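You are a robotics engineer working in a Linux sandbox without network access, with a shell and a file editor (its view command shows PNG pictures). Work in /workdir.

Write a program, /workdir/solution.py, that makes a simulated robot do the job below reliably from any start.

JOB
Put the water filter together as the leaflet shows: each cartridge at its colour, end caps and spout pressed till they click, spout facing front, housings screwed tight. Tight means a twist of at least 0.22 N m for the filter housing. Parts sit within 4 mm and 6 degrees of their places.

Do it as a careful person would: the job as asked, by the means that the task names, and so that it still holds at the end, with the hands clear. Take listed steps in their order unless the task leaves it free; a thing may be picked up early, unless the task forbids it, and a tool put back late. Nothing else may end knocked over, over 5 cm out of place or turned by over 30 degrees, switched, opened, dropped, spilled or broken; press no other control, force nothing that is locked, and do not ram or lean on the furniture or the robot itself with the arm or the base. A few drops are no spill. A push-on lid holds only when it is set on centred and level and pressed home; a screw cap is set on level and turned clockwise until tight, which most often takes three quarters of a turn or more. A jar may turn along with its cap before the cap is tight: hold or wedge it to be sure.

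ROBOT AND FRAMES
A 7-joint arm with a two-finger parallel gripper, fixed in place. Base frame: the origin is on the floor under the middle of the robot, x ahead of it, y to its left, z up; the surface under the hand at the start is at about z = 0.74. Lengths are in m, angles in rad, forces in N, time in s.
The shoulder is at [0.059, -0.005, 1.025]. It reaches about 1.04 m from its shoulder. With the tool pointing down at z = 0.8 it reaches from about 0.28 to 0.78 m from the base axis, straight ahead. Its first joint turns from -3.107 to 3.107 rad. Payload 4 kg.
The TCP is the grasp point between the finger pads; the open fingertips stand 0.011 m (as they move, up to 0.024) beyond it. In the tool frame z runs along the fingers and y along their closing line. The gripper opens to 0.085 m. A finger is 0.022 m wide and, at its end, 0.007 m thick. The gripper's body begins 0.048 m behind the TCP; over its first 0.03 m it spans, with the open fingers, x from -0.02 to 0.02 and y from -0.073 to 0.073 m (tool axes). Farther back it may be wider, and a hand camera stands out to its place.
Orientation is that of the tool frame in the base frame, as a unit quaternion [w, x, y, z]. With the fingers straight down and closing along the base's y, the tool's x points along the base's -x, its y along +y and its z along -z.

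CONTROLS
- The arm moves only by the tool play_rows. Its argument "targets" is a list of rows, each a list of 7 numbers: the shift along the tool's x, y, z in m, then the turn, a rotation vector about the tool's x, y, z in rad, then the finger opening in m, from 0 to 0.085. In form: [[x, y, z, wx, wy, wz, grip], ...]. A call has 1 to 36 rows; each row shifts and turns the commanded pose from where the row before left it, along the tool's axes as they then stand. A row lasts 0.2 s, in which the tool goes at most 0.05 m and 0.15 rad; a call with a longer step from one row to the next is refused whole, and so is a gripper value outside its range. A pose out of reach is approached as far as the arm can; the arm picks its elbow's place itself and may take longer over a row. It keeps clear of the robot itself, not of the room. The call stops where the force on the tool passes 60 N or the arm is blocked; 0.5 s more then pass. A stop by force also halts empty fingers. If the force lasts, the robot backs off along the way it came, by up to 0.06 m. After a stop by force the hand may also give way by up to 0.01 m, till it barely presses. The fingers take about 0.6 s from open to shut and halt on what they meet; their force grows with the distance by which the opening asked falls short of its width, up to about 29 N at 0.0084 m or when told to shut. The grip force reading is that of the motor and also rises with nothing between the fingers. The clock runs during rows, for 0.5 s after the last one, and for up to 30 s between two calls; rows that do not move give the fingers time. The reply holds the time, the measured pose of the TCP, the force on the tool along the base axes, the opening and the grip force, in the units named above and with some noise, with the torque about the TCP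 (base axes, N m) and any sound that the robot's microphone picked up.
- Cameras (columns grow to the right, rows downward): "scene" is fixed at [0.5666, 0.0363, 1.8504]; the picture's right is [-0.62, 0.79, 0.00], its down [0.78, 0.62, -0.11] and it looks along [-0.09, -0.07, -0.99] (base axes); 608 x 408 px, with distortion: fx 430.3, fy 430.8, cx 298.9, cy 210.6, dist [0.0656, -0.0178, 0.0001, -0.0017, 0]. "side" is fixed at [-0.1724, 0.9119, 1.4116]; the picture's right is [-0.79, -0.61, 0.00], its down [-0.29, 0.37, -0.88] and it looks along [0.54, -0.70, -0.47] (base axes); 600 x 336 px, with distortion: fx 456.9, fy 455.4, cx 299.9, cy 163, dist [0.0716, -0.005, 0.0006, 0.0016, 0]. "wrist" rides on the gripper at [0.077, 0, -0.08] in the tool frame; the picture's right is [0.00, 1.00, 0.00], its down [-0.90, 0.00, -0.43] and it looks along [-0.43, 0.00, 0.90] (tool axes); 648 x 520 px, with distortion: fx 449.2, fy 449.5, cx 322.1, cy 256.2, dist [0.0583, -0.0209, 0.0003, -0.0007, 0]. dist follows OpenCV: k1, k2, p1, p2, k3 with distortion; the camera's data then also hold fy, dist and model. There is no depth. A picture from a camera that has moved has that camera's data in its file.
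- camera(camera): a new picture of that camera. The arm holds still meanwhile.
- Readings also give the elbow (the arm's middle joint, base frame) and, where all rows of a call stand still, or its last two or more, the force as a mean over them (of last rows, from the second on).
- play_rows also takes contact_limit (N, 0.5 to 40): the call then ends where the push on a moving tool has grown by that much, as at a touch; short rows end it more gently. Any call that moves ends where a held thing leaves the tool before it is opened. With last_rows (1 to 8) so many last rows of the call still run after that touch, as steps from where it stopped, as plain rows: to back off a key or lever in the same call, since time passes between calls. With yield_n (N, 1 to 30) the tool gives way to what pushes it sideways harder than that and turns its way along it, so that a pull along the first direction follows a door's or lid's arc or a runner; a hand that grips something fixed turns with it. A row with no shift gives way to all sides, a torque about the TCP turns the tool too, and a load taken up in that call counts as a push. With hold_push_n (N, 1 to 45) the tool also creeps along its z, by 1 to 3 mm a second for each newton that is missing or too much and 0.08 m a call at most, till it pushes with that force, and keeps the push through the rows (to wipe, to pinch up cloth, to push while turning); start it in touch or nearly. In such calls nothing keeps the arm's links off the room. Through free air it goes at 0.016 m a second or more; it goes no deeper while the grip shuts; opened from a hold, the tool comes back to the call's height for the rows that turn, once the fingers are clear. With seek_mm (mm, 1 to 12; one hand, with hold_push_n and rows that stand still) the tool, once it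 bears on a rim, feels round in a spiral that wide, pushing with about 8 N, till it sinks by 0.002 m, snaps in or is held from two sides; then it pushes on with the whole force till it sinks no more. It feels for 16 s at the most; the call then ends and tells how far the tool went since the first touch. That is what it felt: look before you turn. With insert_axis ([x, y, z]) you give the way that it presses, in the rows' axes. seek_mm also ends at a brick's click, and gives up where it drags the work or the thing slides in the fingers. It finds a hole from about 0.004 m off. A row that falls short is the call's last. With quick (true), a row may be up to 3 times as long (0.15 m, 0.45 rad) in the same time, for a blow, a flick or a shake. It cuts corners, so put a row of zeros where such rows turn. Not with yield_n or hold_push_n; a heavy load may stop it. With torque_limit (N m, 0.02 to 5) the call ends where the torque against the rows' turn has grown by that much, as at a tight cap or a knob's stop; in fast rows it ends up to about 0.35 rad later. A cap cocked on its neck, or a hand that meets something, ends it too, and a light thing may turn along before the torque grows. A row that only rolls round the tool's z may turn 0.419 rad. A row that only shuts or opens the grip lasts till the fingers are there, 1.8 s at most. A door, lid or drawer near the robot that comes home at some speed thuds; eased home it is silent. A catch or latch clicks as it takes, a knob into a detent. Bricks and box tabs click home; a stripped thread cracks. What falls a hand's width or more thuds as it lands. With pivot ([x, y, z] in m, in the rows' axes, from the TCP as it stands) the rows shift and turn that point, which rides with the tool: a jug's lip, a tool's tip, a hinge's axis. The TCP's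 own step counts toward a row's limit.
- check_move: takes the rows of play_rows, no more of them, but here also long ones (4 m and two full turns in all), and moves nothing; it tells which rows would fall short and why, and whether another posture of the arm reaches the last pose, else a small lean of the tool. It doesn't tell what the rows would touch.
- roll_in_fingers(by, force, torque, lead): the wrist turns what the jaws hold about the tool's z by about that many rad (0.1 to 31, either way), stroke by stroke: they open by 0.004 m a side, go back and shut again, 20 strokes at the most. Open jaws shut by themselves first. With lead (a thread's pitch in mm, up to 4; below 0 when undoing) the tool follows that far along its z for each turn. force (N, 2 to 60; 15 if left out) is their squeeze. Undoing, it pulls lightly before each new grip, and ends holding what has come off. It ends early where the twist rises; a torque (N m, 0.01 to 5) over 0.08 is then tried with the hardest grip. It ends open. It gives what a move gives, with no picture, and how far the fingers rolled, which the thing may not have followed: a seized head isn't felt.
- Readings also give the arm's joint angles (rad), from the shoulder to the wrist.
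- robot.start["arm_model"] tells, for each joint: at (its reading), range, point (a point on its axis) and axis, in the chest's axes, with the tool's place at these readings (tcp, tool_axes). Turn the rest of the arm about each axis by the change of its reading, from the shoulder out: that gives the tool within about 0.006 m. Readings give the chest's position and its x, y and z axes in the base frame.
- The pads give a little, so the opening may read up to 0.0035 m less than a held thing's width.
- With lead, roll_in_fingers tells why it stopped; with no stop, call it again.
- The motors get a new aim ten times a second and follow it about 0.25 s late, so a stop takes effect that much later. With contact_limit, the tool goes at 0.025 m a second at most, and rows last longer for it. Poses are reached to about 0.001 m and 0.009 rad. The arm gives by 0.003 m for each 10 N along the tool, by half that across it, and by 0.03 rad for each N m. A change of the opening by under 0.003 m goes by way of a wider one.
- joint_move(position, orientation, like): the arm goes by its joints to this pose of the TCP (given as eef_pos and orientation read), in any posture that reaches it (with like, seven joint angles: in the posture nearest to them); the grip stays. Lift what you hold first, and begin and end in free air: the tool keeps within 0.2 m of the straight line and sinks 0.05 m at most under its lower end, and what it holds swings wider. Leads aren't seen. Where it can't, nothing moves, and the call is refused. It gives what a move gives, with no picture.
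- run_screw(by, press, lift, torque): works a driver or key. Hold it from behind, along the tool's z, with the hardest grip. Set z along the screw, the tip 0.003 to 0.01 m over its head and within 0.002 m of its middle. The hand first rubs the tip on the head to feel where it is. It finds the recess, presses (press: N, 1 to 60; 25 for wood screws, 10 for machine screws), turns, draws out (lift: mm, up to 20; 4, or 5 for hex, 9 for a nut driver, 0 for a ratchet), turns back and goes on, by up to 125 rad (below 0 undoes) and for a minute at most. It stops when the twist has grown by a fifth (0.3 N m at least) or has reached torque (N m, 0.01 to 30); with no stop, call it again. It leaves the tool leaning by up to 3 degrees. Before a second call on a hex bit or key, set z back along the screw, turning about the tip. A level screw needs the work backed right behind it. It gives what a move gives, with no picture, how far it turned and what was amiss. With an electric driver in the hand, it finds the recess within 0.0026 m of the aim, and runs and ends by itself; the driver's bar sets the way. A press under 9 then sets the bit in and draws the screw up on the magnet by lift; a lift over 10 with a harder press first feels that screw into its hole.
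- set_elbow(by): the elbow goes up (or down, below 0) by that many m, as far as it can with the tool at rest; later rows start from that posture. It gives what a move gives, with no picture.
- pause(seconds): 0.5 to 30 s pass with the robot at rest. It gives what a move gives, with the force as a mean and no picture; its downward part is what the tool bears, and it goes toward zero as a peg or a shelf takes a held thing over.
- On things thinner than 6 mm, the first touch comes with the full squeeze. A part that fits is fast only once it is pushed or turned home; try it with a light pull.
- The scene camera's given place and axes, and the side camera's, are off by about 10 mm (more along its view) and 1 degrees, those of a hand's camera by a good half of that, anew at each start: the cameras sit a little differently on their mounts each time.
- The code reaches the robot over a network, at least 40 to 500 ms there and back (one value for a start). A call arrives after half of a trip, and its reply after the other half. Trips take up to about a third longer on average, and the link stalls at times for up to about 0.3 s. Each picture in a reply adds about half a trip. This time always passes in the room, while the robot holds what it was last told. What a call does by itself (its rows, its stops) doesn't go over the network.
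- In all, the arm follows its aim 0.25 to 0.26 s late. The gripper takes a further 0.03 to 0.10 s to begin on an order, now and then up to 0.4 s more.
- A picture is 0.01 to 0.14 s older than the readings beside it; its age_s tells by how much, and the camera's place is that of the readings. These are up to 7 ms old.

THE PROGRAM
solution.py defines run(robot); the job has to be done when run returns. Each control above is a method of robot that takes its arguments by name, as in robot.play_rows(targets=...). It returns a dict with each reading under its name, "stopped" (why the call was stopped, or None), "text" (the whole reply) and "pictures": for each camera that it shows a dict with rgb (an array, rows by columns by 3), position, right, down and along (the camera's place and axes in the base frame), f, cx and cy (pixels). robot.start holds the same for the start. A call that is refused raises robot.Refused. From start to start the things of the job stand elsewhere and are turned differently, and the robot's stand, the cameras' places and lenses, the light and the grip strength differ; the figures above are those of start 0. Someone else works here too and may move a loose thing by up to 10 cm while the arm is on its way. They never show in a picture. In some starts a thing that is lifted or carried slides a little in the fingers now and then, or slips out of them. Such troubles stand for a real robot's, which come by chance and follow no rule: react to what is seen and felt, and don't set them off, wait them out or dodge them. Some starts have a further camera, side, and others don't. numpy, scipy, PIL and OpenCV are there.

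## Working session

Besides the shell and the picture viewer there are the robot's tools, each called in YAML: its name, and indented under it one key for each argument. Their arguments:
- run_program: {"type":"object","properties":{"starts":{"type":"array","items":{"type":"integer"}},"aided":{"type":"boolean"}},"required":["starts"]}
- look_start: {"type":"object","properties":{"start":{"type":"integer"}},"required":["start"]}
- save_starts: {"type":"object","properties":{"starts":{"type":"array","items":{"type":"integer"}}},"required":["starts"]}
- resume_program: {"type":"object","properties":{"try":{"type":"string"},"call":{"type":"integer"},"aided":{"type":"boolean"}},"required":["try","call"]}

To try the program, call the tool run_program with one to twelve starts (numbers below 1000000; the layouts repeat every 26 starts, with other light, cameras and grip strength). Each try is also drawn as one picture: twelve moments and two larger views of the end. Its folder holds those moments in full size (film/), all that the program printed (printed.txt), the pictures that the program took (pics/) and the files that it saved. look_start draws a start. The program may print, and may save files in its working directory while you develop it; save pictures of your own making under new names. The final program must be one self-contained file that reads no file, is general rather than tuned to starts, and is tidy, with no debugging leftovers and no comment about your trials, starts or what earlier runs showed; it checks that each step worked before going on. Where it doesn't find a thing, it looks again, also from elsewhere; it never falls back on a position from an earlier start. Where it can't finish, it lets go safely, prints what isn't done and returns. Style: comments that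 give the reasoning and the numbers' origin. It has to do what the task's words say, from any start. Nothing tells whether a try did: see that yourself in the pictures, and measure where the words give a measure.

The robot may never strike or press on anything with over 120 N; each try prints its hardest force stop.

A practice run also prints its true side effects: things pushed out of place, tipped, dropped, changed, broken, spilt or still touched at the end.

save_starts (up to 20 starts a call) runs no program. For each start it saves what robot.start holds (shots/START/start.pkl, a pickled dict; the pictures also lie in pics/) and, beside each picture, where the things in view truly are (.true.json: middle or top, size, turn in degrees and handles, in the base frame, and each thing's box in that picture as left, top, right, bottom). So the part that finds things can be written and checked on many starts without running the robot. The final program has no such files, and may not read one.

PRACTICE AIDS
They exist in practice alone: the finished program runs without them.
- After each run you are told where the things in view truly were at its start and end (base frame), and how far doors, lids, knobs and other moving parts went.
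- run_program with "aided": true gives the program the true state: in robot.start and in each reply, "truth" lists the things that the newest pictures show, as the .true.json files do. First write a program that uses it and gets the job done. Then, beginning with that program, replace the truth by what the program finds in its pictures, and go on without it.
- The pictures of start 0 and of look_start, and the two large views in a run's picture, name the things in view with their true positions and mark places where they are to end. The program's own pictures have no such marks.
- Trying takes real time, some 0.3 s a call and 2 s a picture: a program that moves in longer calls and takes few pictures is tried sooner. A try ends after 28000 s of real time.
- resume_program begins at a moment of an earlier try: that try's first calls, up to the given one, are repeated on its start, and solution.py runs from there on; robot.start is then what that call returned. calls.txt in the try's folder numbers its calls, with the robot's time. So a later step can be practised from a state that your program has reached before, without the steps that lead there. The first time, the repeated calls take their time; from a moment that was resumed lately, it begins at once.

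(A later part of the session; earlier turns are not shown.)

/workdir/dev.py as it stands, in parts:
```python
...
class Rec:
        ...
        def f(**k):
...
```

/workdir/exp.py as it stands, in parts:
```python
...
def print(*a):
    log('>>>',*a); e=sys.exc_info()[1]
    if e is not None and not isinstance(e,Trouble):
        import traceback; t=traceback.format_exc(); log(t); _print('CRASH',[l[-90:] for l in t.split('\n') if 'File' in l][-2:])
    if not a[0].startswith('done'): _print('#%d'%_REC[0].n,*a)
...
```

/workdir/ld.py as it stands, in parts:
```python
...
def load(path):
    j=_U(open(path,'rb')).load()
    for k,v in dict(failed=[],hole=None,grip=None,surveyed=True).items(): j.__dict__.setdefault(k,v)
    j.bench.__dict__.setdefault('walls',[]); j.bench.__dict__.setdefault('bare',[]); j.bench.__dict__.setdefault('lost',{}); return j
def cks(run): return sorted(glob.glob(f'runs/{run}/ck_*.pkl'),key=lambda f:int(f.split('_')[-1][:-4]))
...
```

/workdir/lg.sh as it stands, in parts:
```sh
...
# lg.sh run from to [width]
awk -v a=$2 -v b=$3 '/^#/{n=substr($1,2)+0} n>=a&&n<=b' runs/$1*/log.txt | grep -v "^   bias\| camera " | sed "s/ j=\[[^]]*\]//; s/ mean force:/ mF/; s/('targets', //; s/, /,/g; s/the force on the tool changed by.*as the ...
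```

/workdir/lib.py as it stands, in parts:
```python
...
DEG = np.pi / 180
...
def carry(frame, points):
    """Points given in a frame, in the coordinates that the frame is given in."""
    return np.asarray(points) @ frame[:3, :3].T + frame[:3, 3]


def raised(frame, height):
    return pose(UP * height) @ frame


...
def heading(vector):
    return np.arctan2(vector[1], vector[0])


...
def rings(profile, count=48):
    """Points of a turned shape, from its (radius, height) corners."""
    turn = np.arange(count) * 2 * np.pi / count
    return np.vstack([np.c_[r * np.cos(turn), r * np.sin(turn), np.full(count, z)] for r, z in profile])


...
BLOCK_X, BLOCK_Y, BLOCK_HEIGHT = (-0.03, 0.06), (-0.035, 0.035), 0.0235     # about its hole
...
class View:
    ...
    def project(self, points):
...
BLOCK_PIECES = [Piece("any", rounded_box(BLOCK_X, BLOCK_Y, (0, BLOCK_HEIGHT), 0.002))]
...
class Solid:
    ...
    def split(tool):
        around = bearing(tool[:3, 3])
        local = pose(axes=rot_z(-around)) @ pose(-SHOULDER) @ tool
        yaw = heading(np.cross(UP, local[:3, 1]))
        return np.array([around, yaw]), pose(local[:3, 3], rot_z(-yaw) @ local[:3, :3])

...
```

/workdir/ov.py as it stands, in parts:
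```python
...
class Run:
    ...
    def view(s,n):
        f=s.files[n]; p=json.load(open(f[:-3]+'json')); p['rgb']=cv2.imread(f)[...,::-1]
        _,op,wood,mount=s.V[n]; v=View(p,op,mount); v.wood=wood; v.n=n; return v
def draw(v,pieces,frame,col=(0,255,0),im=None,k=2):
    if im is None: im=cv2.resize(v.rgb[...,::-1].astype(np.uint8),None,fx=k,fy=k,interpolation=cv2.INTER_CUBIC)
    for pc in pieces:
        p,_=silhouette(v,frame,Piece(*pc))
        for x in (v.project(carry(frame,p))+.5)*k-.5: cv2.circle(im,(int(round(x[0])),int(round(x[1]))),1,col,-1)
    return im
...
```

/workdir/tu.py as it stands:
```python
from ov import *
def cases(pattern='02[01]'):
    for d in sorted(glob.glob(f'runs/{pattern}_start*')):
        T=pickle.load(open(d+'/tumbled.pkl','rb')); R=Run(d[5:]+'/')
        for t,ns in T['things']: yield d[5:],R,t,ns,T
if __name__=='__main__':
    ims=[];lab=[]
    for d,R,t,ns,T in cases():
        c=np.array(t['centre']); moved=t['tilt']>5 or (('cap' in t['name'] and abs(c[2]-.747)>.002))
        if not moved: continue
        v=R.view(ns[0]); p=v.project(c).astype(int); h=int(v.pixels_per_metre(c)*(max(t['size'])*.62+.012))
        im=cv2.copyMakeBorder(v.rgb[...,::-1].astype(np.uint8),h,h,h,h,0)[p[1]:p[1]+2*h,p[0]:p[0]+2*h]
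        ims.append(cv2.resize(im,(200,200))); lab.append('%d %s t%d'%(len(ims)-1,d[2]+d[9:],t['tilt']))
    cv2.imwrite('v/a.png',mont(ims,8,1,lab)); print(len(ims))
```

```bash
cd /workdir; sed -n "949,1150p" runs/028_start13/log.txt | grep -v "^   off\|^   bias\| camera " | sed 's/ j=\[[^]]*\]//; s/the force on the tool changed by.*as the tool got/TOUCH/; s/mean force.*//' | cut -c1-230 | head -52; grep TRUTH runs/028_start13/log.txt | tail -3 | grep -o "('spout[^)]*)"
```

```text
   choose_grip spout loose [426.0, -249.0, 748.1] L92 grip=[0.0, -18.8, 75.9] tilt=55 w=9 (0.0s)
#406 931.0  move<travel<take 24 p=[434.8, -217.8, 903.2] F=[-0.5, -0.3, -0.2] M=[0.01, 0.0, 0.01] w=22.6/0 
#407 931.8  hold_still<look<look 1 p=[434.9, -217.8, 903.2] F=[-0.7, 0.1, 1.1] M=[0.02, 0.02, -0.01] w=22.6/0 
   fit 104 fit_in_place<refit chrome q=0.17 seen=0.60 at=[363.0, -284.7, 750.5] d=[0.1, -1.0, 0.0] r=[0.0, 0.0, 0.0] 
#409 933.8  move<travel<take 6 p=[435.5, -216.8, 797.3] F=[-0.5, 0.5, 0.2] M=[0.01, -0.01, 0.0] w=22.6/0 
#410 934.6  hold_still<look<look 1 p=[435.6, -216.7, 797.6] F=[0.1, 0.2, -0.5] M=[0.0, 0.0, -0.01] w=22.6/0 
   fit 105 fit_in_place<refit chrome q=0.16 seen=1.00 at=[362.6, -285.6, 750.5] d=[-0.4, -1.9, 0.0] r=[0.0, 0.0, 0.0] 
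#412 938.0  feel<take<pick [('targets', 13), ('contact_limit', 4)] p=[419.2, -232.1, 765.9] F=[1.7, -0.6, 2.1] M=[0.01, 0.03, -0.04] w=22.6/0 
#413 939.2  hold_still<set_fingers<grasp 1 p=[419.0, -231.7, 766.0] F=[-0.6, 1.6, 3.4] M=[0.03, 0.0, -0.03] w=13.3/0 
#414 940.2  hold_still<set_fingers<grasp 1 p=[418.8, -232.0, 766.0] F=[0.1, 0.2, 2.8] M=[-0.01, 0.01, -0.02] w=8.9/30 
#415 941.0  hold_still<look<look 1 p=[418.8, -232.0, 766.0] F=[0.3, 1.0, 3.0] M=[0.02, 0.0, -0.02] w=8.9/30 
#417 942.7  move<pick<_pk 5 p=[418.3, -232.3, 786.5] F=[0.5, -0.1, -0.9] M=[0.02, -0.02, 0.01] w=8.9/30 
#418 944.5  move<travel<sound_spout 5 p=[418.2, -233.2, 876.1] F=[0.8, 0.2, -0.5] M=[0.03, -0.02, 0.01] w=8.9/30 
#419 950.2  move<travel<sound_spout 26 p=[545.5, -381.9, 876.1] F=[0.3, 0.2, 0.1] M=[0.03, 0.02, -0.02] w=8.9/30 
#420 951.8 set_elbow raise_elbow<travel<sound_spout [('by', 0.2)] p=[546.1, -381.1, 876.4] F=[0.1, -0.2, -0.1] M=[-0.04, 0.01, 0.01] w=8.9/30 out of reach, approached as far as the arm can: row 1
#421 952.8  move<travel<sound_spout 2 p=[545.0, -382.4, 857.3] F=[0.4, -0.7, -1.1] M=[-0.05, -0.01, -0.02] w=8.9/31 
#422 958.1  feel<sound_spout<line_up [('targets', 34), ('contact_limit', 2.5)] p=[544.5, -382.6, 833.1] F=[-0.2, 0.2, -0.7] M=[0.04, 0.04, 0.0] w=8.9/30 stopped in row 24: TOUCH
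#423 959.4  move<sound_spout<line_up 3 p=[544.3, -382.9, 843.1] F=[0.3, 0.0, -0.9] M=[-0.01, -0.01, 0.0] w=8.9/30 
#424 960.9  move<travel<line_up 4 p=[545.0, -382.2, 903.6] F=[-0.5, -0.5, -1.0] M=[-0.04, -0.02, 0.01] w=8.9/30 
#425 962.5  move<travel<line_up 4 p=[508.3, -443.8, 900.9] F=[-0.7, 0.8, -1.4] M=[-0.03, 0.02, 0.01] w=8.9/30 
#426 963.4  move<travel<line_up 2 p=[509.8, -443.4, 890.1] F=[0.2, 0.1, -0.4] M=[-0.01, -0.01, -0.04] w=8.9/30 
#427 964.2  hold_still<look<look 1 p=[509.8, -443.4, 889.9] F=[0.3, -0.1, -1.3] M=[0.01, 0.01, -0.01] w=8.9/30 
   check_hold spout False held=[-51.7, -0.0, 58.4] L0.4 (0.0s)
   fit 106 fit_base<check_base grey q=0.00 seen=0.03 at=[571.5, 53.6, 767.5] d=[0.0, 0.0, 0.0] r=[0.0, 0.0, 0.0] 
#429 970.2  feel<lower<rest_spout [('targets', 26), ('contact_limit', 2.5)] p=[509.5, -441.7, 858.5] F=[-0.6, -0.1, -0.5] M=[0.01, 0.03, 0.0] w=8.9/30 
#430 971.9  feel<lower<rest_spout [('targets', 14), ('contact_limit', 2.5)] p=[510.0, -442.1, 856.6] F=[-0.1, 0.5, 1.1] M=[0.0, -0.01, -0.04] w=8.9/30 stopped in row 5: TOUCH
#431 973.1  move<lower<rest_spout 3 p=[510.5, -442.8, 865.3] F=[0.4, 0.0, 0.0] M=[0.03, 0.02, 0.01] w=8.9/30 
#432 974.6  feel<lower<rest_spout [('targets', 4), ('contact_limit', 2.5)] p=[508.2, -444.6, 860.7] F=[-0.6, -0.4, 0.4] M=[0.05, 0.03, 0.0] w=8.9/30 
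#433 976.6  feel<lower<rest_spout [('targets', 14), ('contact_limit', 2.5)] p=[509.7, -444.5, 856.7] F=[-0.4, 0.7, -1.2] M=[0.02, 0.03, 0.01] w=8.9/30 stopped in row 7: TOUCH
#434 977.8  move<lower<rest_spout 3 p=[508.9, -443.5, 865.1] F=[1.3, 0.0, -1.1] M=[0.02, -0.02, -0.01] w=8.9/31 
#435 979.2  feel<lower<rest_spout [('targets', 4), ('contact_limit', 2.5)] p=[508.2, -442.5, 861.5] F=[0.3, 0.4, -0.5] M=[-0.01, 0.02, 0.03] w=8.9/30 
#436 980.9  feel<lower<rest_spout [('targets', 14), ('contact_limit', 2.5)] p=[508.5, -442.0, 856.8] F=[0.1, -0.2, 0.5] M=[0.02, -0.03, -0.02] w=8.9/30 stopped in row 6: TOUCH
#437 982.1  move<lower<rest_spout 3 p=[507.4, -441.7, 866.0] F=[0.9, -0.2, -0.7] M=[-0.01, 0.0, -0.02] w=8.9/30 
#438 983.7  feel<lower<rest_spout [('targets', 5), ('contact_limit', 2.5)] p=[511.0, -440.9, 861.0] F=[0.1, 1.0, -0.6] M=[0.02, 0.05, 0.01] w=8.9/31 
#439 985.4  feel<lower<rest_spout [('targets', 14), ('contact_limit', 2.5)] p=[511.9, -441.8, 856.5] F=[-0.2, 0.0, -1.0] M=[0.0, 0.0, -0.01] w=8.9/30 stopped in row 6: TOUCH
#440 986.6  move<lower<rest_spout 3 p=[511.8, -440.1, 866.0] F=[-0.2, -0.2, -0.6] M=[-0.04, 0.05, -0.01] w=8.9/30 
#441 988.0  feel<lower<rest_spout [('targets', 4), ('contact_limit', 2.5)] p=[511.0, -441.5, 860.6] F=[-0.2, 0.5, 0.6] M=[0.01, 0.0, 0.01] w=8.9/30 
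#442 990.1  feel<lower<rest_spout [('targets', 14), ('contact_limit', 2.5)] p=[510.9, -441.9, 856.6] F=[0.0, -0.6, 0.0] M=[-0.03, 0.01, 0.02] w=8.9/30 stopped in row 7: TOUCH
#443 991.3  move<lower<rest_spout 3 p=[511.0, -442.0, 863.7] F=[1.0, 0.0, -0.2] M=[0.01, 0.04, -0.02] w=8.9/30 
#444 992.7  feel<lower<rest_spout [('targets', 4), ('contact_limit', 2.5)] p=[509.5, -442.3, 859.9] F=[-0.6, 0.1, -1.5] M=[-0.03, 0.04, -0.01] w=8.9/31 
#445 994.5  feel<lower<rest_spout [('targets', 14), ('contact_limit', 2.5)] p=[509.5, -442.3, 856.7] F=[-0.5, 0.4, 0.6] M=[0.04, 0.0, 0.0] w=8.9/30 stopped in row 6: TOUCH
#446 995.8  move<lower<rest_spout 3 p=[509.1, -443.0, 864.8] F=[-0.3, -0.2, 0.0] M=[-0.01, 0.01, -0.02] w=8.9/30 
#447 997.2  feel<lower<rest_spout [('targets', 4), ('contact_limit', 2.5)] p=[510.7, -440.9, 860.5] F=[-0.1, -0.2, -0.2] M=[0.04, -0.02, 0.01] w=8.9/30 
#448 999.2  feel<lower<rest_spout [('targets', 14), ('contact_limit', 2.5)] p=[509.8, -440.0, 856.7] F=[0.0, -0.7, -0.4] M=[-0.01, 0.03, -0.01] w=8.9/30 stopped in row 7: TOUCH
#449 1000.4  move<lower<rest_spout 3 p=[511.3, -439.5, 864.9] F=[-0.1, -0.1, -0.9] M=[-0.02, 0.03, 0.01] w=8.9/30 
#450 1002.0  feel<lower<rest_spout [('targets', 5), ('contact_limit', 2.5)] p=[508.8, -444.1, 860.6] F=[-0.4, -1.0, -1.1] M=[-0.05, -0.03, 0.02] w=8.9/30 
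#451 1004.0  feel<lower<rest_spout [('targets', 14), ('contact_limit', 2.5)] p=[508.2, -443.2, 856.9] F=[-0.3, 0.6, -0.6] M=[0.01, 0.02, 0.0] w=8.9/30 stopped in row 7: TOUCH
#452 1005.3  move<lower<rest_spout 3 p=[508.8, -444.3, 864.2] F=[-0.2, -0.7, -1.4] M=[-0.05, 0.04, 0.02] w=8.9/31 
#453 1006.9  feel<lower<rest_spout [('targets', 5), ('contact_limit', 2.5)] p=[511.1, -440.9, 859.9] F=[0.0, -0.6, -1.6] M=[0.03, 0.02, 0.0] w=8.9/30 
#454 1008.6  feel<lower<rest_spout [('targets', 14), ('contact_limit', 2.5)] p=[511.0, -441.0, 856.8] F=[0.1, 0.5, 1.0] M=[-0.02, 0.01, 0.02] w=8.9/31 stopped in row 6: TOUCH
#455 1009.8  move<lower<rest_spout 3 p=[510.5, -440.7, 865.9] F=[0.4, -0.4, -0.7] M=[-0.03, 0.02, 0.02] w=8.9/31 
#456 1011.4  feel<lower<rest_spout [('targets', 5), ('contact_limit', 2.5)] p=[511.6, -443.8, 861.0] F=[-0.8, -0.4, -0.7] M=[0.02, 0.01, -0.04] w=8.9/30 
('spout block', [0.538, -0.428, 0.752], 0, -89.0)
('spout block', [0.538, -0.428, 0.752], 0, -89.0)
('spout block', [0.538, -0.428, 0.752], 0, -89.0)
```

```bash
cd /workdir; cat t32.py ov.py ld.py; sed -n 1,140p src/c_see.py
```

```text
from ld import *
import sys
ims=[];lab=[]
for a in sys.argv[1:]:
    run,ns=a.split(':'); R=Run(run+'/')
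    for n in ns.split(','):
        n=min(R.V,key=lambda k:abs(k-int(n))); ims.append(R.view(n).rgb[...,::-1].astype(np.uint8)); lab.append('%s %d'%(run,n))
c=2 if len(ims)<=4 else 3 if len(ims)<=6 else 4
cv2.imwrite('v/a.png',mont(ims,c,{2:1,3:.75,4:.6}[c],lab))
"""ov.py run fit... : overlay fits"""
from lib import *
import pickle,json,glob,sys
from mont import mont
class Run:
    def __init__(s,run):
        s.d=glob.glob(f'runs/{run}'+('' if run[-1]=='/' else '*'))[0]; V,s.fits=pickle.load(open(s.d+'/fits.pkl','rb')); s.V={v[0]:v for v in V}
        s.files=sorted(glob.glob(s.d+'/pics/*_wrist.png'),key=lambda f:int(f.split('/')[-1].split('_')[0]))
        s.files=dict(zip([v[0] for v in V][::-1],s.files[::-1]))
    def view(s,n):
        f=s.files[n]; p=json.load(open(f[:-3]+'json')); p['rgb']=cv2.imread(f)[...,::-1]
        _,op,wood,mount=s.V[n]; v=View(p,op,mount); v.wood=wood; v.n=n; return v
def draw(v,pieces,frame,col=(0,255,0),im=None,k=2):
    if im is None: im=cv2.resize(v.rgb[...,::-1].astype(np.uint8),None,fx=k,fy=k,interpolation=cv2.INTER_CUBIC)
    for pc in pieces:
        p,_=silhouette(v,frame,Piece(*pc))
        for x in (v.project(carry(frame,p))+.5)*k-.5: cv2.circle(im,(int(round(x[0])),int(round(x[1]))),1,col,-1)
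    return im
if __name__=='__main__':
    R=Run(sys.argv[1]); ims=[]
    for a in sys.argv[2:]:
        if a[0]=='p': ims.append(cv2.resize(R.view(int(a[1:])).rgb[...,::-1].astype(np.uint8),None,fx=2,fy=2)); continue
        f=R.fits[int(a)]; v=R.view(f['views'][0]); ims.append(draw(v,f['pieces'],f['fit']))
    n=len(ims); c=1 if n==1 else 2 if n<=4 else 3 if n<=9 else 4
    cv2.imwrite('v/a.png',mont(ims,c,{1:1,2:.6,3:.4,4:.3}[c],sys.argv[2:]))
"""load a checkpoint's bench offline"""
from tu import *
import lib
_K={k.name:k for k in (GASKET,CAP,HOUSING,SPOUT,*CARTRIDGES.values())}
class _U(pickle.Unpickler):
    def persistent_load(s,i): return None if i=='robot' else getattr(lib,i[4:]) if i.startswith('cls:') else _K[i]
def load(path):
    j=_U(open(path,'rb')).load()
    for k,v in dict(failed=[],hole=None,grip=None,surveyed=True).items(): j.__dict__.setdefault(k,v)
    j.bench.__dict__.setdefault('walls',[]); j.bench.__dict__.setdefault('bare',[]); j.bench.__dict__.setdefault('lost',{}); return j
def cks(run): return sorted(glob.glob(f'runs/{run}/ck_*.pkl'),key=lambda f:int(f.split('_')[-1][:-4]))
KN={'sediment':CARTRIDGES['white'],'carbon':CARTRIDGES['black'],'mineral':CARTRIDGES['green'],'gasket':GASKET,'cap':CAP,'filter housing':HOUSING,'spout':SPOUT}
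def kind_of(n): return next(k for w,k in KN.items() if w in n)

# ---------------------------------------------------------------- pictures

def sample(image, pixels):
    pixels = np.asarray(pixels, np.float32)
    return cv2.remap(image, pixels[..., 0], pixels[..., 1], cv2.INTER_LINEAR, borderMode=cv2.BORDER_REPLICATE)


def wood_colour(rgb):
    """The table's colour in a picture, and the share of the picture that it takes."""
    pixels = rgb[::4, ::4].reshape(-1, 3)
    log = np.log(pixels + 4)
    warm = (log[:, 0] - log[:, 2] > 0.28) & (log[:, 0] - log[:, 1] < 0.55) & (log[:, 1] - log[:, 2] < 0.7)
    return (np.median(pixels[warm], 0) if warm.any() else np.median(pixels, 0)), warm.mean()


class View:
    """One picture of the hand camera, with its geometry and its colours."""

    WOOD = np.array([1.31, 1.0, 0.75], np.float32)      # the table's colour where white is white

    def __init__(self, picture, opening, mount, wood=None):
        self.rgb = np.asarray(picture["rgb"], np.float32)
        self.size = np.array(self.rgb.shape[1::-1])
        self.focal = np.array([picture["f"], picture.get("fy", picture["f"])])
        self.centre = np.array([picture["cx"], picture["cy"]])
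        self.dist = np.asarray(picture.get("dist", np.zeros(5)), float)
        axes = Rotation.from_matrix(np.array([picture["right"], picture["down"], picture["along"]]).T).as_matrix()
        self.given = pose(picture["position"], axes)
        # The given place follows the hand itself, more truly than the joint readings do.
        self.tool = self.given @ inverse(CAMERA)
        self.opening = opening
        self.set_mount(mount)
        # The table is the reference for the light: its hue from a wide view, its brightness from this one.
        own, share = wood_colour(self.rgb)
        self.wood = own if wood is None else wood * (own[1] / wood[1] if share > 0.15 else 1)
        self.maps = {}

    def set_mount(self, mount):
        self.camera = self.given @ pose(mount[:3], rot(mount[3:]))
        self.place = self.camera[:3, 3]

    def project(self, points):
        q = (np.asarray(points) - self.place) @ self.camera[:3, :3]
        depth = np.maximum(q[..., 2], 1e-3)
        # Far outside the picture the lens formula would fold points back in.
        x, y = np.clip(q[..., 0] / depth, -1.3, 1.3), np.clip(q[..., 1] / depth, -1.3, 1.3)
        k1, k2, p1, p2, k3 = self.dist
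        r2 = x * x + y * y
        gain = 1 + r2 * (k1 + r2 * (k2 + r2 * k3))
        u = x * gain + 2 * p1 * x * y + p2 * (r2 + 2 * x * x)
        v = y * gain + p1 * (r2 + 2 * y * y) + 2 * p2 * x * y
        return np.stack([u, v], -1) * self.focal + self.centre

    def before_lens(self, points):
        """Which points lie in the picture or not far outside it, where project() is true."""
        q = (points - self.place) @ self.camera[:3, :3]
        return abs(q[:, :2]).max(1) < 1.3 * q[:, 2]

    def pixels_per_metre(self, point):
        return self.focal[0] / np.linalg.norm(point - self.place)

    def colour(self, name):
        """How much each pixel is of the named colour, from 0 to 1."""
        if not self.maps:
            light = cv2.GaussianBlur(self.rgb, (0, 0), 0.7) * (self.WOOD / self.wood).astype(np.float32)
            log = np.log(light + 0.04)
            # Log ratios to green don't change in shade. They are: wood (0.26, -0.27), white and black
            # about (0, 0), red (0.9, -0.3), yellow (0.24, -1.45), green (-0.6, -0.43), blue (-0.5, 0.5).
            r, b, bright = log[..., 0] - log[..., 1], log[..., 2] - log[..., 1], light[..., 1]
            grey = ramp(b - r, -0.42, -0.24) * ramp(r, -0.32, -0.16)
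            woody = ramp(np.hypot(r - 0.26, b + 0.32), 0.3, 0.16)
            shade = np.log(self.rgb.mean(2) + 15)
            streaks = cv2.GaussianBlur(abs(cv2.GaussianBlur(shade, (0, 0), 0.7) - cv2.GaussianBlur(shade, (0, 0), 2.5)), (0, 0), 1.5)
            self.maps = {
                "red": ramp(r, 0.42, 0.68) * ramp(b, -0.9, -0.7),
                "yellow": ramp(b, -0.6, -1.0) * ramp(r, 0.7, 0.55),
                "green": ramp(r, -0.1, -0.4) * ramp(b, -0.08, -0.22),
                "blue": ramp(b - r, 0.3, 0.7) * ramp(b, 0.08, 0.22),
                "grey": grey,
                "chrome": grey * ramp(streaks, 0.015, 0.06),
                "glassy": ramp(b - r, -0.4, -0.2) * ramp(b, -0.25, -0.1),               # a housing, bands and all
                "white": grey * ramp(bright, 0.6, 0.9),
                "warmth": r - b,
                "black": grey * ramp(bright, 0.95, 0.7),
                "wood": woody,
                "pale": woody * ramp(bright, 1.05, 1.35) * ramp(b + r, 0.0, -0.1),     # the block and the rest
                "dark": np.clip(1 - light[..., 0] / 2, 0, 1),                          # print on the white base
            }
            self.maps["near blue"] = cv2.dilate(ramp(b - r, 0.15, 0.45) * ramp(b, 0.0, 0.15), np.ones((5, 5), np.uint8))
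        return self.maps[name]

    def clear(self, blockers=()):
        """1 where neither the fingers nor the given convex bodies cover the picture, else 0."""
        mask = np.ones(self.rgb.shape[:2], np.uint8)
        fingers = [carry(self.tool, np.vstack([np.c_[np.full(len(c), x), c] for x in (-half, half)]))
                   for half, c in finger_pieces(self.opening)]
        for body in [*fingers, *blockers]:
            # Only what lies before the lens can be drawn.
            body = body[(body - self.place) @ self.camera[:3, 2] > 0.005]
            if len(body) > 2:
                cv2.fillConvexPoly(mask, cv2.convexHull(np.round(self.project(body)).astype(np.int32)), 0)
        return cv2.erode(mask, np.ones((7, 7), np.uint8), borderValue=0).astype(np.float32)


# ---------------------------------------------------------------- fitting outlines

class Piece(NamedTuple):
    """A convex body whose outline shows as the edge of a colour."""
    colour: str
    body: np.ndarray
    span: tuple = (-np.inf, np.inf)     # only the stretch between these heights counts
    facing: int = 0                     # a ring on an end face shows only from above (1) or from below (-1)
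    tube: float = 0.0                   # if given, the body is the middle line of a tube of this radius


def hull_marks(flat, body, least, most):
    """Evenly spaced points of a body that lie on the outline of its flat image, and the outward normals there."""
    a = cv2.convexHull(flat.astype(np.float32), returnPoints=False)[:, 0]
    b = np.roll(a, -1)
    side = flat[b] - flat[a]
    length = np.maximum(np.linalg.norm(side, axis=1), 1e-9)
    ends = np.r_[0, np.cumsum(length)]
    marks = np.arange(0, ends[-1], max(least, ends[-1] / most))
    k = np.searchsorted(ends, marks, "right") - 1
    share = ((marks - ends[k]) / length[k])[:, None]
    normals = unit(np.c_[side[k, 1], -side[k, 0]])
    normals *= np.sign(((flat[a[k]] - flat[a].mean(0)) * normals).sum(1))[:, None]
    return body[a[k]] * (1 - share) + body[b[k]] * share, normals


def silhouette(view, frame, piece):
    """Points of a piece that lie on its outline in a view, and the outline's outward normals."""
    body = piece.body
    sight = unit(carry(inverse(frame), view.place) - body)
    if piece.tube:
        side = piece.tube * unit(np.cross(np.gradient(body, axis=0), sight))
        points = np.vstack([body + side, body - side])
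        return points, unit(view.project(carry(frame, points)) - view.project(carry(frame, np.vstack([body, body]))))
    near = view.before_lens(carry(frame, body))
```

```bash
cd /workdir; sed -n 140,440p src/c_see.py
```

```text
    near = view.before_lens(carry(frame, body))
    body = body[near] if near.sum() > 2 else body
    points, normals = hull_marks(view.project(carry(frame, body)), body, 1.5, 150)
    kept = (piece.span[0] <= points[:, 2]) & (points[:, 2] <= piece.span[1])
    if piece.facing and piece.facing * sight[0, 2] < 0.2:
        kept[:] = False
    return points[kept], normals[kept]


def find_edges(view, colour, pixels, normals, reach):
    """Along each normal, the spot where the colour ends, and whether there is one within reach.

    The colour "any" stands for every change of light or hue: white on white and chrome have no other.
    """
    steps = np.arange(-reach - 4, reach + 4.01, 0.5)
    lines = pixels[:, None] + steps[None, :, None] * normals[:, None]
    light = sample(view.rgb, lines)
    if colour == "any":
        drop = 2 * np.linalg.norm(ndimage.gaussian_filter1d(np.log(light + 15), 2, order=1, axis=1), axis=2)
    else:
        drop = -2 * ndimage.gaussian_filter1d(sample(view.colour(colour), lines), 2, order=1, axis=1)
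    best = (drop * (abs(steps) <= reach) * (1 - 0.4 * (steps / reach) ** 2)).argmax(1)
    # The colour maps are not linear in the light, so the exact spot is the raw picture's steepest change.
    change = (ndimage.gaussian_filter1d(light, 1.2, order=1, axis=1) ** 2).sum(2)
    offset = steps[best]
    for _ in range(3):
        weight = change * np.exp(-0.5 * ((steps - offset[:, None]) / 1.2) ** 2) + 1e-12
        offset = (weight * steps).sum(1) / weight.sum(1)
    return pixels + offset[:, None] * normals, drop[np.arange(len(best)), best] > (0.05 if colour in ("dark", "any") else 0.1)


@dataclass
class Fit:
    pose: np.ndarray
    quality: float              # the share of the visible outline that lies on an edge
    seen: float                 # the share of the outline that is visible
    mount: np.ndarray = None


def fit_outlines(views, pieces, start, spread, reach=0.005, axes=np.eye(3), blockers=(), mount=None, pivot=(0, 0, 0)):
    """Move a part until its outlines lie on the pictures' edges.

    The pieces are given in the part's frame. spread holds the expected error of the
    start in three shifts and three turns about the given axes; 0 keeps one fixed. With mount, the
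    camera's seat is fitted as well.
    """
    spread = np.r_[spread, [0.006] * 3 + [0.012] * 3 if mount is not None else [0] * 6]
    free = spread > 0

    def unpack(x):
        step = np.zeros(12)
        step[free] = x * spread[free]
        if mount is not None:
            for view in views:
                view.set_mount(mount + step[6:])
        return pose(carry(start, pivot) + axes @ step[:3], rot(axes @ step[3:6]) @ start[:3, :3]) @ inverse(pose(pivot)), step[6:]

    def misfit(x):
        frame = unpack(x)[0]
        return np.concatenate([((view.project(carry(view.tool if on_hand else frame, points)) - edges) * normals).sum(1)
                               for view, on_hand, points, edges, normals in found] + [0.5 * x])

    x, frame = np.zeros(free.sum()), start
    masks = [view.clear(blockers) for view in views]
    widest = max(3.0, reach * max(view.pixels_per_metre(start[:3, 3]) for view in views))
    for pixels_reach in [*np.geomspace(widest, 2.5, 2 + int(np.log2(widest / 2.5) * 1.5)), 2.5]:
        found, visible, total = [], 0, 0
        for view, mask in zip(views, masks):
            # The pads pin the camera down at close range, once the rest has brought them within a few pixels.
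            fingers = pad_pieces(view.opening) if mount is not None and pixels_reach < 8 else []
            for on_hand, piece in [(False, piece) for piece in pieces] + [(True, piece) for piece in fingers]:
                place = view.tool if on_hand else frame
                points, normals = silhouette(view, place, piece)
                pixels = view.project(carry(place, points))
                shown = np.ones(len(points), bool) if on_hand or not len(points) else sample(mask, pixels[None])[0] > 0.5
                total, visible = total + len(points), visible + shown.sum()
                if shown.any():
                    edges, good = find_edges(view, piece.colour, pixels[shown], normals[shown], pixels_reach)
                    found.append((view, on_hand, points[shown][good], edges[good], normals[shown][good]))
        count = sum(len(entry[2]) for entry in found)
        if count < 12:
            return Fit(start, 0.0, visible / max(total, 1), mount)
        if free.any():
            x = least_squares(misfit, x, loss="cauchy", f_scale=max(0.4, pixels_reach / 4), max_nfev=20).x
        frame = unpack(x)[0]
    on_edge = (abs(misfit(x)[:count]) < 1.2).sum()
    return Fit(frame, on_edge / visible, visible / total, None if mount is None else mount + unpack(x)[1])


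def pad_pieces(opening):
    """The last 25 mm of the two finger pads, with their chamfered tips, in the tool frame."""
    tip, ys = fingertip(opening), opening / 2 + np.array([0, 0.0066])
    pad = np.vstack([lattice([-x, x], ys, [tip - z]) for x, z in ((PAD_HALF, 0.03), (PAD_HALF, 0.0033), (PAD_HALF - 0.0029, 0))])
    return [Piece("any", pad * [1, side, 1], (tip - 0.025, np.inf)) for side in (1, -1)]


@lru_cache(maxsize=None)
def part_pieces(kind, tumbled=False):
    """A part's coloured outline, and further ones that hold where gloss or a like background spoils the first.

    For a part that may lie any way round, they also tell one end from the other.
    """
    outline = Piece("any" if kind.colour == "white" else kind.colour, rings(kind.profile))
    top = Piece("any", rings(kind.profile[-1:]), facing=1)
    if kind is GASKET:
        return [outline]
    if kind is CAP:
        return [outline, top, Piece("any", rings([(CAP_BORE, 0)]), facing=-1)]
    if kind is HOUSING and tumbled:
        return [outline, top, Piece("blue", rings(HOUSING_FOOT))]
    if kind is HOUSING:
        return [outline, top, Piece("any", rings(HOUSING_FOOT + kind.profile[-1:]), (-np.inf, HOUSING_FOOT[-1][1] + 0.001))]
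    if kind is SPOUT:
        peg = Piece("chrome", rings([(PEG_RADIUS, -PEG_LENGTH), (PEG_RADIUS, 0)]), (-np.inf, -0.001))
        return [outline, peg, Piece("chrome", spout_line(0.002), tube=TUBE_RADIUS)]
    return [outline, Piece("any", rings(NIPPLE))]


@lru_cache(maxsize=None)
def base_pieces(drains):
    """The base's outline, its two dark labels and, while the sockets are empty, their drain holes."""
    pieces = [Piece("grey", rounded_box(PLATE_X, PLATE_Y, (-PLATE_THICK, 0), PLATE_ROUND))]
    for colour in ("black", "green"):
        pieces.append(Piece("dark", lattice(SOCKET_X[colour] + np.array([-1, 1]) * LABEL_HALF[0],
                                            LABEL_Y + np.array([-1, 1]) * LABEL_HALF[1], [0])))
    if drains:
        pieces += [Piece("dark", rings([(DRAIN_RADIUS, 0.0003)], 24) + [at, 0, 0]) for at in SOCKET_X.values()]
    return pieces


COLLAR_TOP = Piece("grey", rings([(COLLAR_RADIUS, COLLAR_HEIGHT)]))
BLOCK_PIECES = [Piece("any", rounded_box(BLOCK_X, BLOCK_Y, (0, BLOCK_HEIGHT), 0.002))]


# ---------------------------------------------------------------- searching the table

WHOLE_TABLE = (0.1, 1.2), (-0.85, 0.85)


def square(place, half):
    return [(c - half, c + half) for c in place[:2]]


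def search(views, probes, level, yaws=(0.0,), area=WHOLE_TABLE, blockers=(), count=1, gap=0.03):
    """The best places for a pattern that stands at the given height, as (score, pose).

    probes are (colour, weight, points): the colour should show at those points of the pattern, or,
    with a weight below 0, should not. Each probe scores its weight times a mean from -0.5 to 0.5.
    """
    (x0, x1), (y0, y1) = area
    cell = 0.004 if x1 - x0 > 0.3 else 0.003
    xs, ys = np.arange(x0, x1, cell), np.arange(y0, y1, cell)
    margin = int(max(np.linalg.norm(points[:, :2], axis=1).max() for _, _, points in probes) / cell) + 2
    masks = [view.clear(blockers) for view in views]
    layers = {}
    for z in {z for _, _, points in probes for z in points[:, 2]}:
        grid = lattice(xs, ys, [level + z]).reshape(len(xs), len(ys), 3)
        pixels = [view.project(grid) for view in views]
        shown = [sample(mask, p) for mask, p in zip(masks, pixels)]
        for colour in {colour for colour, _, points in probes if z in points[:, 2]}:
            layer = sum(s * (sample(view.colour(colour), p) - 0.5) for view, p, s in zip(views, pixels, shown))
            layers[colour, z] = np.pad(layer / np.maximum(sum(shown), 1), margin)
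    best, best_yaw = np.full((len(xs), len(ys)), -np.inf, np.float32), np.zeros((len(xs), len(ys)))
    for yaw in yaws:
        score = np.zeros_like(best)
        for colour, weight, points in probes:
            part = np.zeros_like(best)
            for (i, j), z in zip(np.round((points @ rot_z(yaw).T)[:, :2] / cell).astype(int) + margin, points[:, 2]):
                part += layers[colour, z][i:i + len(xs), j:j + len(ys)]
            score += part * (weight / len(points))
        best_yaw[score > best] = yaw
        best = np.maximum(best, score)
    results = []
    for _ in range(count):
        i, j = np.unravel_index(best.argmax(), best.shape)
        results.append((float(best[i, j]), pose([xs[i], ys[j], level], rot_z(best_yaw[i, j]))))
        best[np.hypot(xs[:, None] - xs[i], ys[None] - ys[j]) < gap] = -np.inf
    return results


@lru_cache(maxsize=None)
def part_probes(kind):
    """A standing round part: its colour inside its outline, and not just outside."""
    r, top = kind.radius, kind.profile[-1][1]
    if kind is GASKET:
        return [("red", 1, rings([(0.0265, 0.004)], 16)), ("red", -1, rings([(0.017, 0.004), (0.037, 0.004)], 8))]
    if kind is HOUSING:
        return [("glassy", 0.7, rings([(0.02, z) for z in (0.005, 0.055, 0.107)], 8)),
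                ("near blue", 0.6, rings([(0.026, 0.107), (0.0265, 0.095)], 12)),
                ("glassy", -0.7, rings([(r + 0.008, 0.107), (r + 0.008, 0.005)], 10))]
    return [(kind.colour, 1, rings([(0.75 * r, top * share) for share in (0.05, 0.5, 0.95)], 8)),
            (kind.colour, -1, rings([(r + 0.008, 0.0), (r + 0.008, top)], 10))]


@lru_cache(maxsize=None)
def tumbled_probes(kind, pitch, roll=0):
    """Probes for a part that is rolled about its axis and then tipped towards +x (degrees), and its pose among them.

    Its middle is over the origin and its lowest point at height 0. The heights are rounded, so that probes share their layers.
    """
    axes = rot([0, pitch * DEG, 0]) @ rot_z(roll * DEG)
    frame = pose(-axes @ middle(kind), axes)
    frame = raised(frame, -carry(frame, skin(kind))[:, 2].min())
    if kind is SPOUT:
        line = carry(frame, np.vstack([lattice([0], [0], [0.005, 0.012, 0.02]), spout_line(0.012)]))
        side = unit(np.cross(np.gradient(line, axis=0), UP)) * np.where(np.arange(len(line)) < 4, 0.016, 0.009)[:, None]
        probes = [("chrome", 1, line), ("chrome", -1, np.vstack([line + side, line - side]))]
    else:
        inside = [("cream" if colour == "white" else colour, weight, carry(frame, points))
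                  for colour, weight, points in part_probes(kind) if weight > 0]
        body = carry(frame, rings([(kind.radius, 0), (kind.radius, kind.profile[-1][1])], 24))
        edge, normals = hull_marks(body[:, :2] * 1000, body, 0, 20)
        outside = edge + 0.007 * np.c_[normals, np.zeros(len(edge))]
        if kind is GASKET:
            outside = np.vstack([outside, carry(frame, rings([(0.012, 0.003)], 8))])
        # Clear plastic looks like the white base, where only the blue of its bands sets a housing apart.
        probes = inside + [(colour, -inside[0][1] / len(inside), outside) for colour, _, _ in inside]
    return [(colour, weight, np.c_[points[:, :2], np.round(points[:, 2] / 0.004) * 0.004]) for colour, weight, points in probes], frame


def search_tumbled(views, kind, levels, attitudes, area, blockers, count=1):
    """The best poses of a part that lies or leans in one of these attitudes, as (score, pose)."""
    found = []
    for attitude in attitudes:
        probes, frame = tumbled_probes(kind, *attitude)
        yaws = np.arange(0, 360, 6 if kind is SPOUT else 15) * DEG if attitude[0] else (0.0,)
        for level in levels:
            found += [(score, place @ frame) for score, place in search(views, probes, level, yaws, area, blockers, count)]
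    return sorted(found, key=lambda entry: -entry[0])


def band_score(views, frame):
    """How well a housing's wall is blue and clear where it should be: its top band is 10 mm wider than its foot band."""
    marks = np.array([(-0.005, -1), (0.007, 1), (0.018, -2), (0.082, -1), (0.092, 2), (0.102, 1)])
    score = 0
    for view in views:
        wall = unit(carry(inverse(frame), view.place) * [1, 1, 0]) * HOUSING.radius + marks[:, :1] * UP
        score += sample(view.colour("blue"), view.project(carry(frame, wall))[None])[0] @ marks[:, 1] / 4
    return score / len(views)


def bow_score(views, frame):
    """How well chrome shows along a standing spout's bow, and not beside it."""
    back, side = bow(np.arange(30, 151, 15) * DEG) + UP * 0.002, np.array([0, 0.011, 0])
    score = 0
    for view in views:
        for weight, points in ((1, back), (-1, np.vstack([back + side, back - side]))):
            score += weight * sample(view.colour("chrome"), view.project(carry(frame, points))[None]).mean()
    return score / len(views)


def base_probes():
    (x0, x1), (y0, y1) = PLATE_X, PLATE_Y
    return [("white", 1, border(x0 + 0.006, x1 - 0.006, y0 + 0.004, y1 - 0.004, 0, 8)),
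            ("white", -1, border(x0 - 0.012, x1 + 0.012, y0 - 0.012, y1 + 0.012, 0, 8)),
            ("green", 0.3, lattice(SOCKET_X["green"] + np.array([-0.018, 0, 0.018]), [LABEL_Y], [0])),
            ("black", 0.3, lattice([-0.018, 0, 0.018], [LABEL_Y], [0]))]


def table_end_probes():
    """The table lies towards -y."""
    along = np.linspace(-0.06, 0.06, 7)
    return [("wood", 1, lattice(along, [-0.008, -0.03], [0])), ("wood", -1, lattice(along, [0.008, 0.03, 0.06], [0]))]


def leaflet_probes():
    slope = SHEET_BACK / SHEET_HEIGHT

    def sheet(ys, heights):
        return np.array([(z * slope, y, z) for y in ys for z in heights])

    across, sides = np.linspace(-0.2, 0.2, 7), np.array([-1, 1])
    return [("white", 0.5, sheet(across, [0.008, 0.12, 0.25])),
            ("wood", 0.5, lattice([-0.012], across, [0.0])),
            ("white", 0.5, sheet(sides * (SHEET_HALF - 0.008), [0.008, 0.06, 0.12])),
            ("white", -0.5, sheet(sides * (SHEET_HALF + 0.012), [0.008, 0.06, 0.12]))]


def block_probes():
    (x0, x1), (y0, y1) = BLOCK_X, BLOCK_Y
    return [("pale", 1, border(x0 + 0.005, x1 - 0.005, y0 + 0.005, y1 - 0.005, BLOCK_HEIGHT, 5)),
            ("pale", -1, border(x0 - 0.008, x1 + 0.008, y0 - 0.008, y1 + 0.008, BLOCK_HEIGHT, 5))]


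def spout_probes():
    """Chrome shows grey only where it faces up: along the bow's back and on the collar's shoulder."""
    back = np.round(bow(np.array([45, 65, 90, 115, 135]) * DEG) + [0.003, 0, 0.002], 3)
    return [("grey", 1, back), ("grey", -1, np.vstack([back + [0, 0.011, 0], back - [0, 0.011, 0]])),
            ("grey", 0.6, rings([(0.0075, COLLAR_HEIGHT)], 8)), ("grey", -0.3, rings([(0.017, COLLAR_HEIGHT)], 8))]


def rest_probes():
    x, y = REST_HALF
    return [("pale", 1, border(0.004 - x, x - 0.004, 0.004 - y, y - 0.004, REST_BOARD, 9)),
            ("pale", -1, border(-x - 0.008, x + 0.008, -y - 0.008, y + 0.008, REST_BOARD, 9)),
            ("red", 0.5, np.vstack([rings([(0.0265, REST_HEIGHT + 0.004)], 8) + [i * REST_PITCH, 0, 0] for i in (-1, 0, 1)]))]
```

```bash
cd /workdir; cat > t33.py <<'E'
from ld import *
R=Run('028_start13/'); 
j=load([f for f in cks('028_start13') if int(f.split('_')[-1][:-4])>428][0]); b=j.bench
v=R.view(428)
im=cv2.resize(v.rgb[...,::-1].astype(np.uint8),None,fx=2,fy=2,interpolation=cv2.INTER_CUBIC)
h=raised(b.block,BLOCK_HEIGHT)
for x in (v.project(carry(h,rings([(0.0065,0)],24)))+.5)*2-.5: cv2.circle(im,(int(x[0]),int(x[1])),1,(0,0,255),-1)
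im=draw(v,BLOCK_PIECES,b.block,im=im)
print(b.block[:3,3], v.tool)
v2=R.view(416)
cv2.imwrite('v/a.png',np.hstack([im[:, 200:1100],cv2.resize(v2.rgb[...,::-1].astype(np.uint8),None,fx=2,fy=2)[:,200:1100]]))
E
python3 t33.py
```

```text
[ 0.52329956 -0.42977282  0.73954449] [[ 0.39952111  0.71416249  0.57476224  0.51061785]
 [ 0.41138984 -0.69997254  0.58377523 -0.443875  ]
 [ 0.81922816  0.00322084 -0.573453    0.88974319]
 [ 0.          0.          0.          1.        ]]
```

View /workdir/v/a.png

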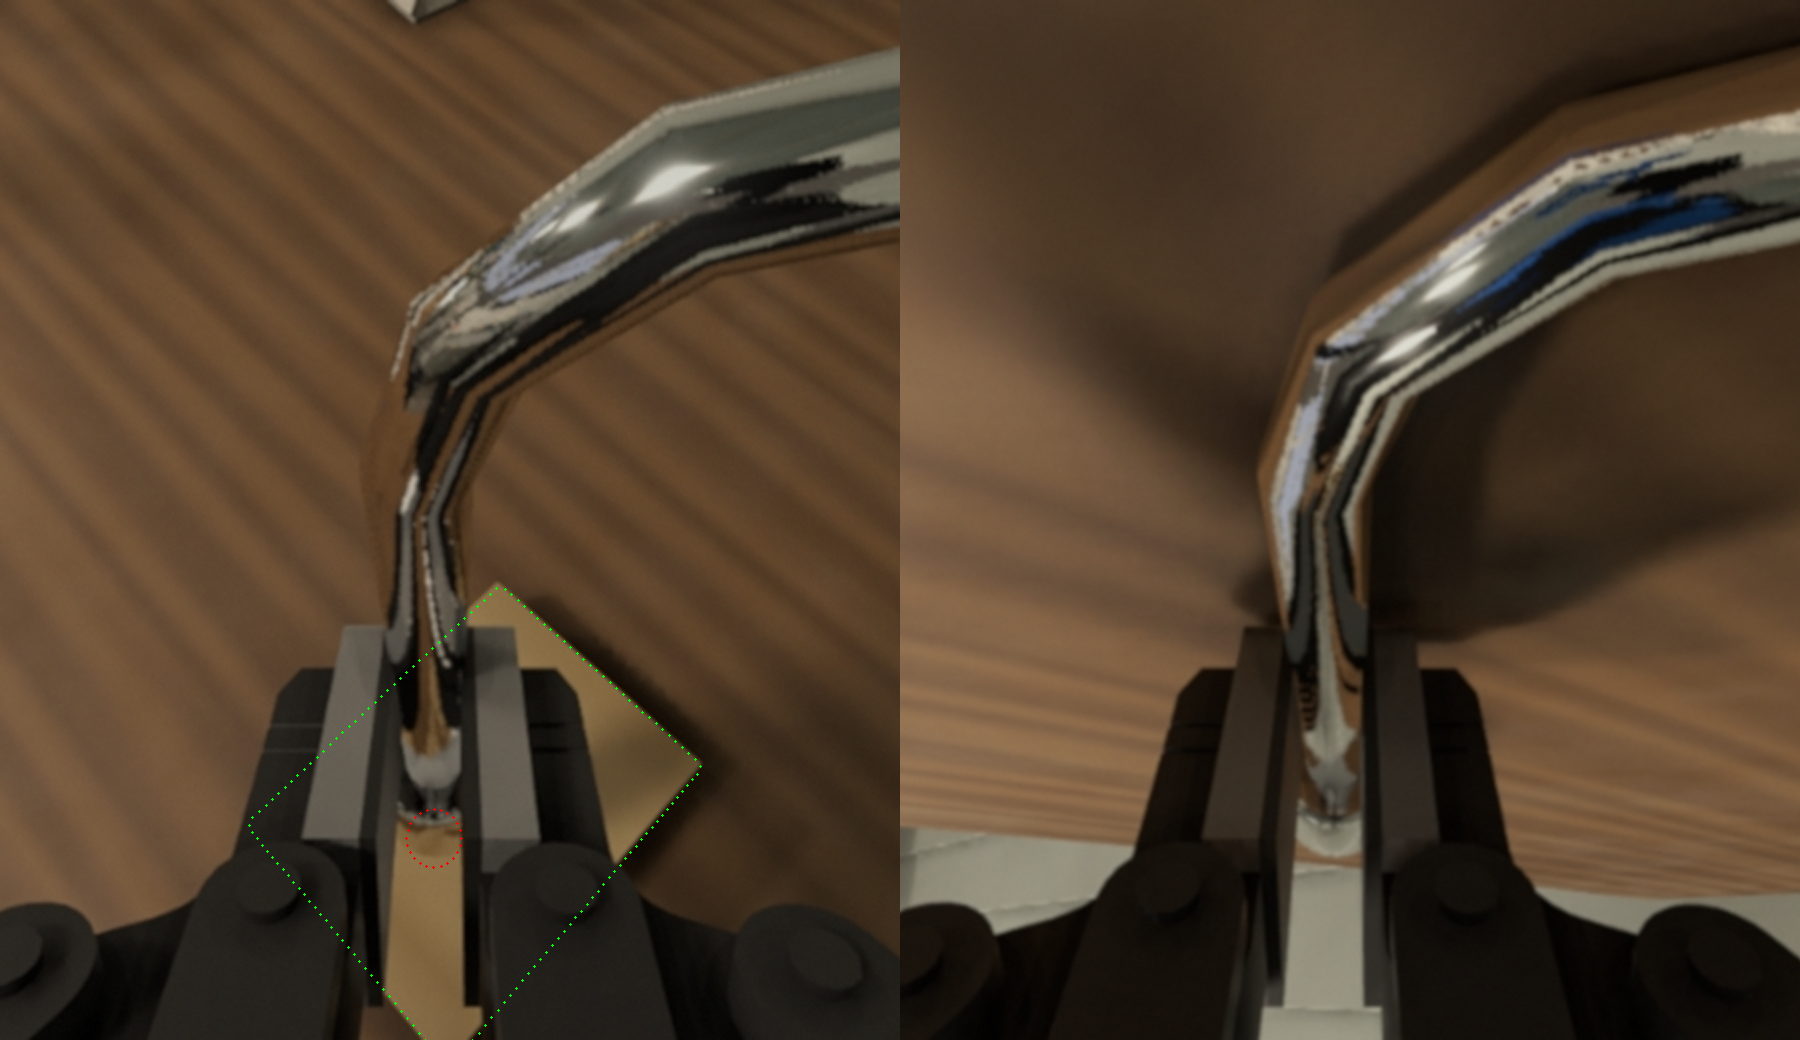

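```bash
cd /workdir; cat > t34.py <<'E'
from ld import *
import sys
for r in sys.argv[1:]:
  last=None
  for f in cks(r):
    b=load(f).bench
    if b.block is None: continue
    s=(np.round(b.block[:2,3]*1000).tolist(), round(heading(b.block[:,0])/DEG))
    if s!=last: print(f,s)
    last=s
E
python3 t34.py 028_start13 028_start10 028_start20 028_start24 028_start14; python3 - <<'E'
import json,glob
for f in glob.glob('/workdir/shots/13/**/*scene*.true.json',recursive=True):
    for t in json.load(open(f)) if isinstance(json.load(open(f)),list) else json.load(open(f))['things']:
        if 'spout' in t['name']: print(t)
E
```

```text
runs/028_start13/ck_25.pkl ([553.0, -429.0], -179)
runs/028_start13/ck_218.pkl ([553.0, -432.0], -179)
runs/028_start13/ck_252.pkl ([553.0, -437.0], -179)
runs/028_start13/ck_283.pkl ([551.0, -428.0], -179)
runs/028_start13/ck_321.pkl ([553.0, -430.0], -179)
runs/028_start13/ck_374.pkl ([523.0, -430.0], 1)
runs/028_start10/ck_23.pkl ([561.0, -317.0], -175)
runs/028_start10/ck_355.pkl ([560.0, -317.0], -175)
runs/028_start20/ck_24.pkl ([566.0, -514.0], 159)
runs/028_start20/ck_338.pkl ([568.0, -509.0], 160)
runs/028_start20/ck_375.pkl ([539.0, -500.0], -21)
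runs/028_start24/ck_24.pkl ([644.0, -357.0], 146)
runs/028_start24/ck_398.pkl ([643.0, -356.0], 146)
runs/028_start24/ck_503.pkl ([642.0, -356.0], 146)
runs/028_start14/ck_23.pkl ([643.0, -414.0], -170)
runs/028_start14/ck_90.pkl ([642.0, -414.0], -170)
runs/028_start14/ck_197.pkl ([643.0, -414.0], -170)
runs/028_start14/ck_265.pkl ([641.0, -414.0], -170)
runs/028_start14/ck_304.pkl ([613.0, -418.0], 10)
{'name': 'filter spout', 'centre': [0.523, -0.428, 0.831], 'size': [0.02, 0.076, 0.171], 'yaw': -89.0, 'tilt': 2, 'foot_top_z': [0.745, 0.917], 'box': [427, 122, 442, 135]}
{'name': 'spout block', 'centre': [0.537, -0.427, 0.752], 'size': [0.07, 0.09, 0.024], 'yaw': -89.0, 'tilt': 0, 'foot_top_z': [0.74, 0.763], 'box': [406, 130, 425, 146]}
```

```bash
cd /workdir; grep -B3 "joint_move take_posture<untwist<\(travel\|stand_clear\)" runs/02[0-8]*/log.txt | grep -o "^runs/[0-9a-z_]*\|j=\[[^]]*\]\|joint_move\| p=\[[^]]*\]" | tr '\n' ' ' | sed 's/joint_move\( *p=[^]]*\] j=[^]]*\]\)/JM \1\n/g' | sed 's/\(runs[^ ]* \)\+/\1/g' | cut -c1-260 | tail -20; grep -c refused runs/02[0-8]*/log.txt | grep -v ":0"; python3 - <<'E'
import pickle
s=pickle.load(open('/workdir/shots/0/start.pkl','rb'))
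m=s['arm_model']; print([j['range'] for j in (m['joints'] if 'joints' in m else m.values()) if isinstance(j,dict) and 'range' in j])
E
```

```text
runs/026_start10  p=[459.2, -244.5, 901.1] j=[-1.4, 0.5, -0.8, 2.3, -0.8, -0.1, -1.8] runs/026_start10  p=[459.2, -246.3, 1120.4] j=[-1.2, 0.0, -0.4, 1.8, -0.5, 0.8, -2.3] runs/026_start10 JM   p=[545.1, -298.4, 1225.0] j=[-0.4, 0.3, 0.3, 1.0, -0.1, 1.4, 0.1]
 runs/028_start24  p=[575.2, -439.6, 1120.1] j=[-0.7, 0.4, 0.1, 1.2, -0.3, 0.8, -2.8] runs/028_start24 JM   p=[529.6, -321.4, 1224.8] j=[-0.4, 0.3, 0.3, 1.0, -0.1, 1.4, 0.1]
 
runs/028_start15/log.txt:5
[]
```

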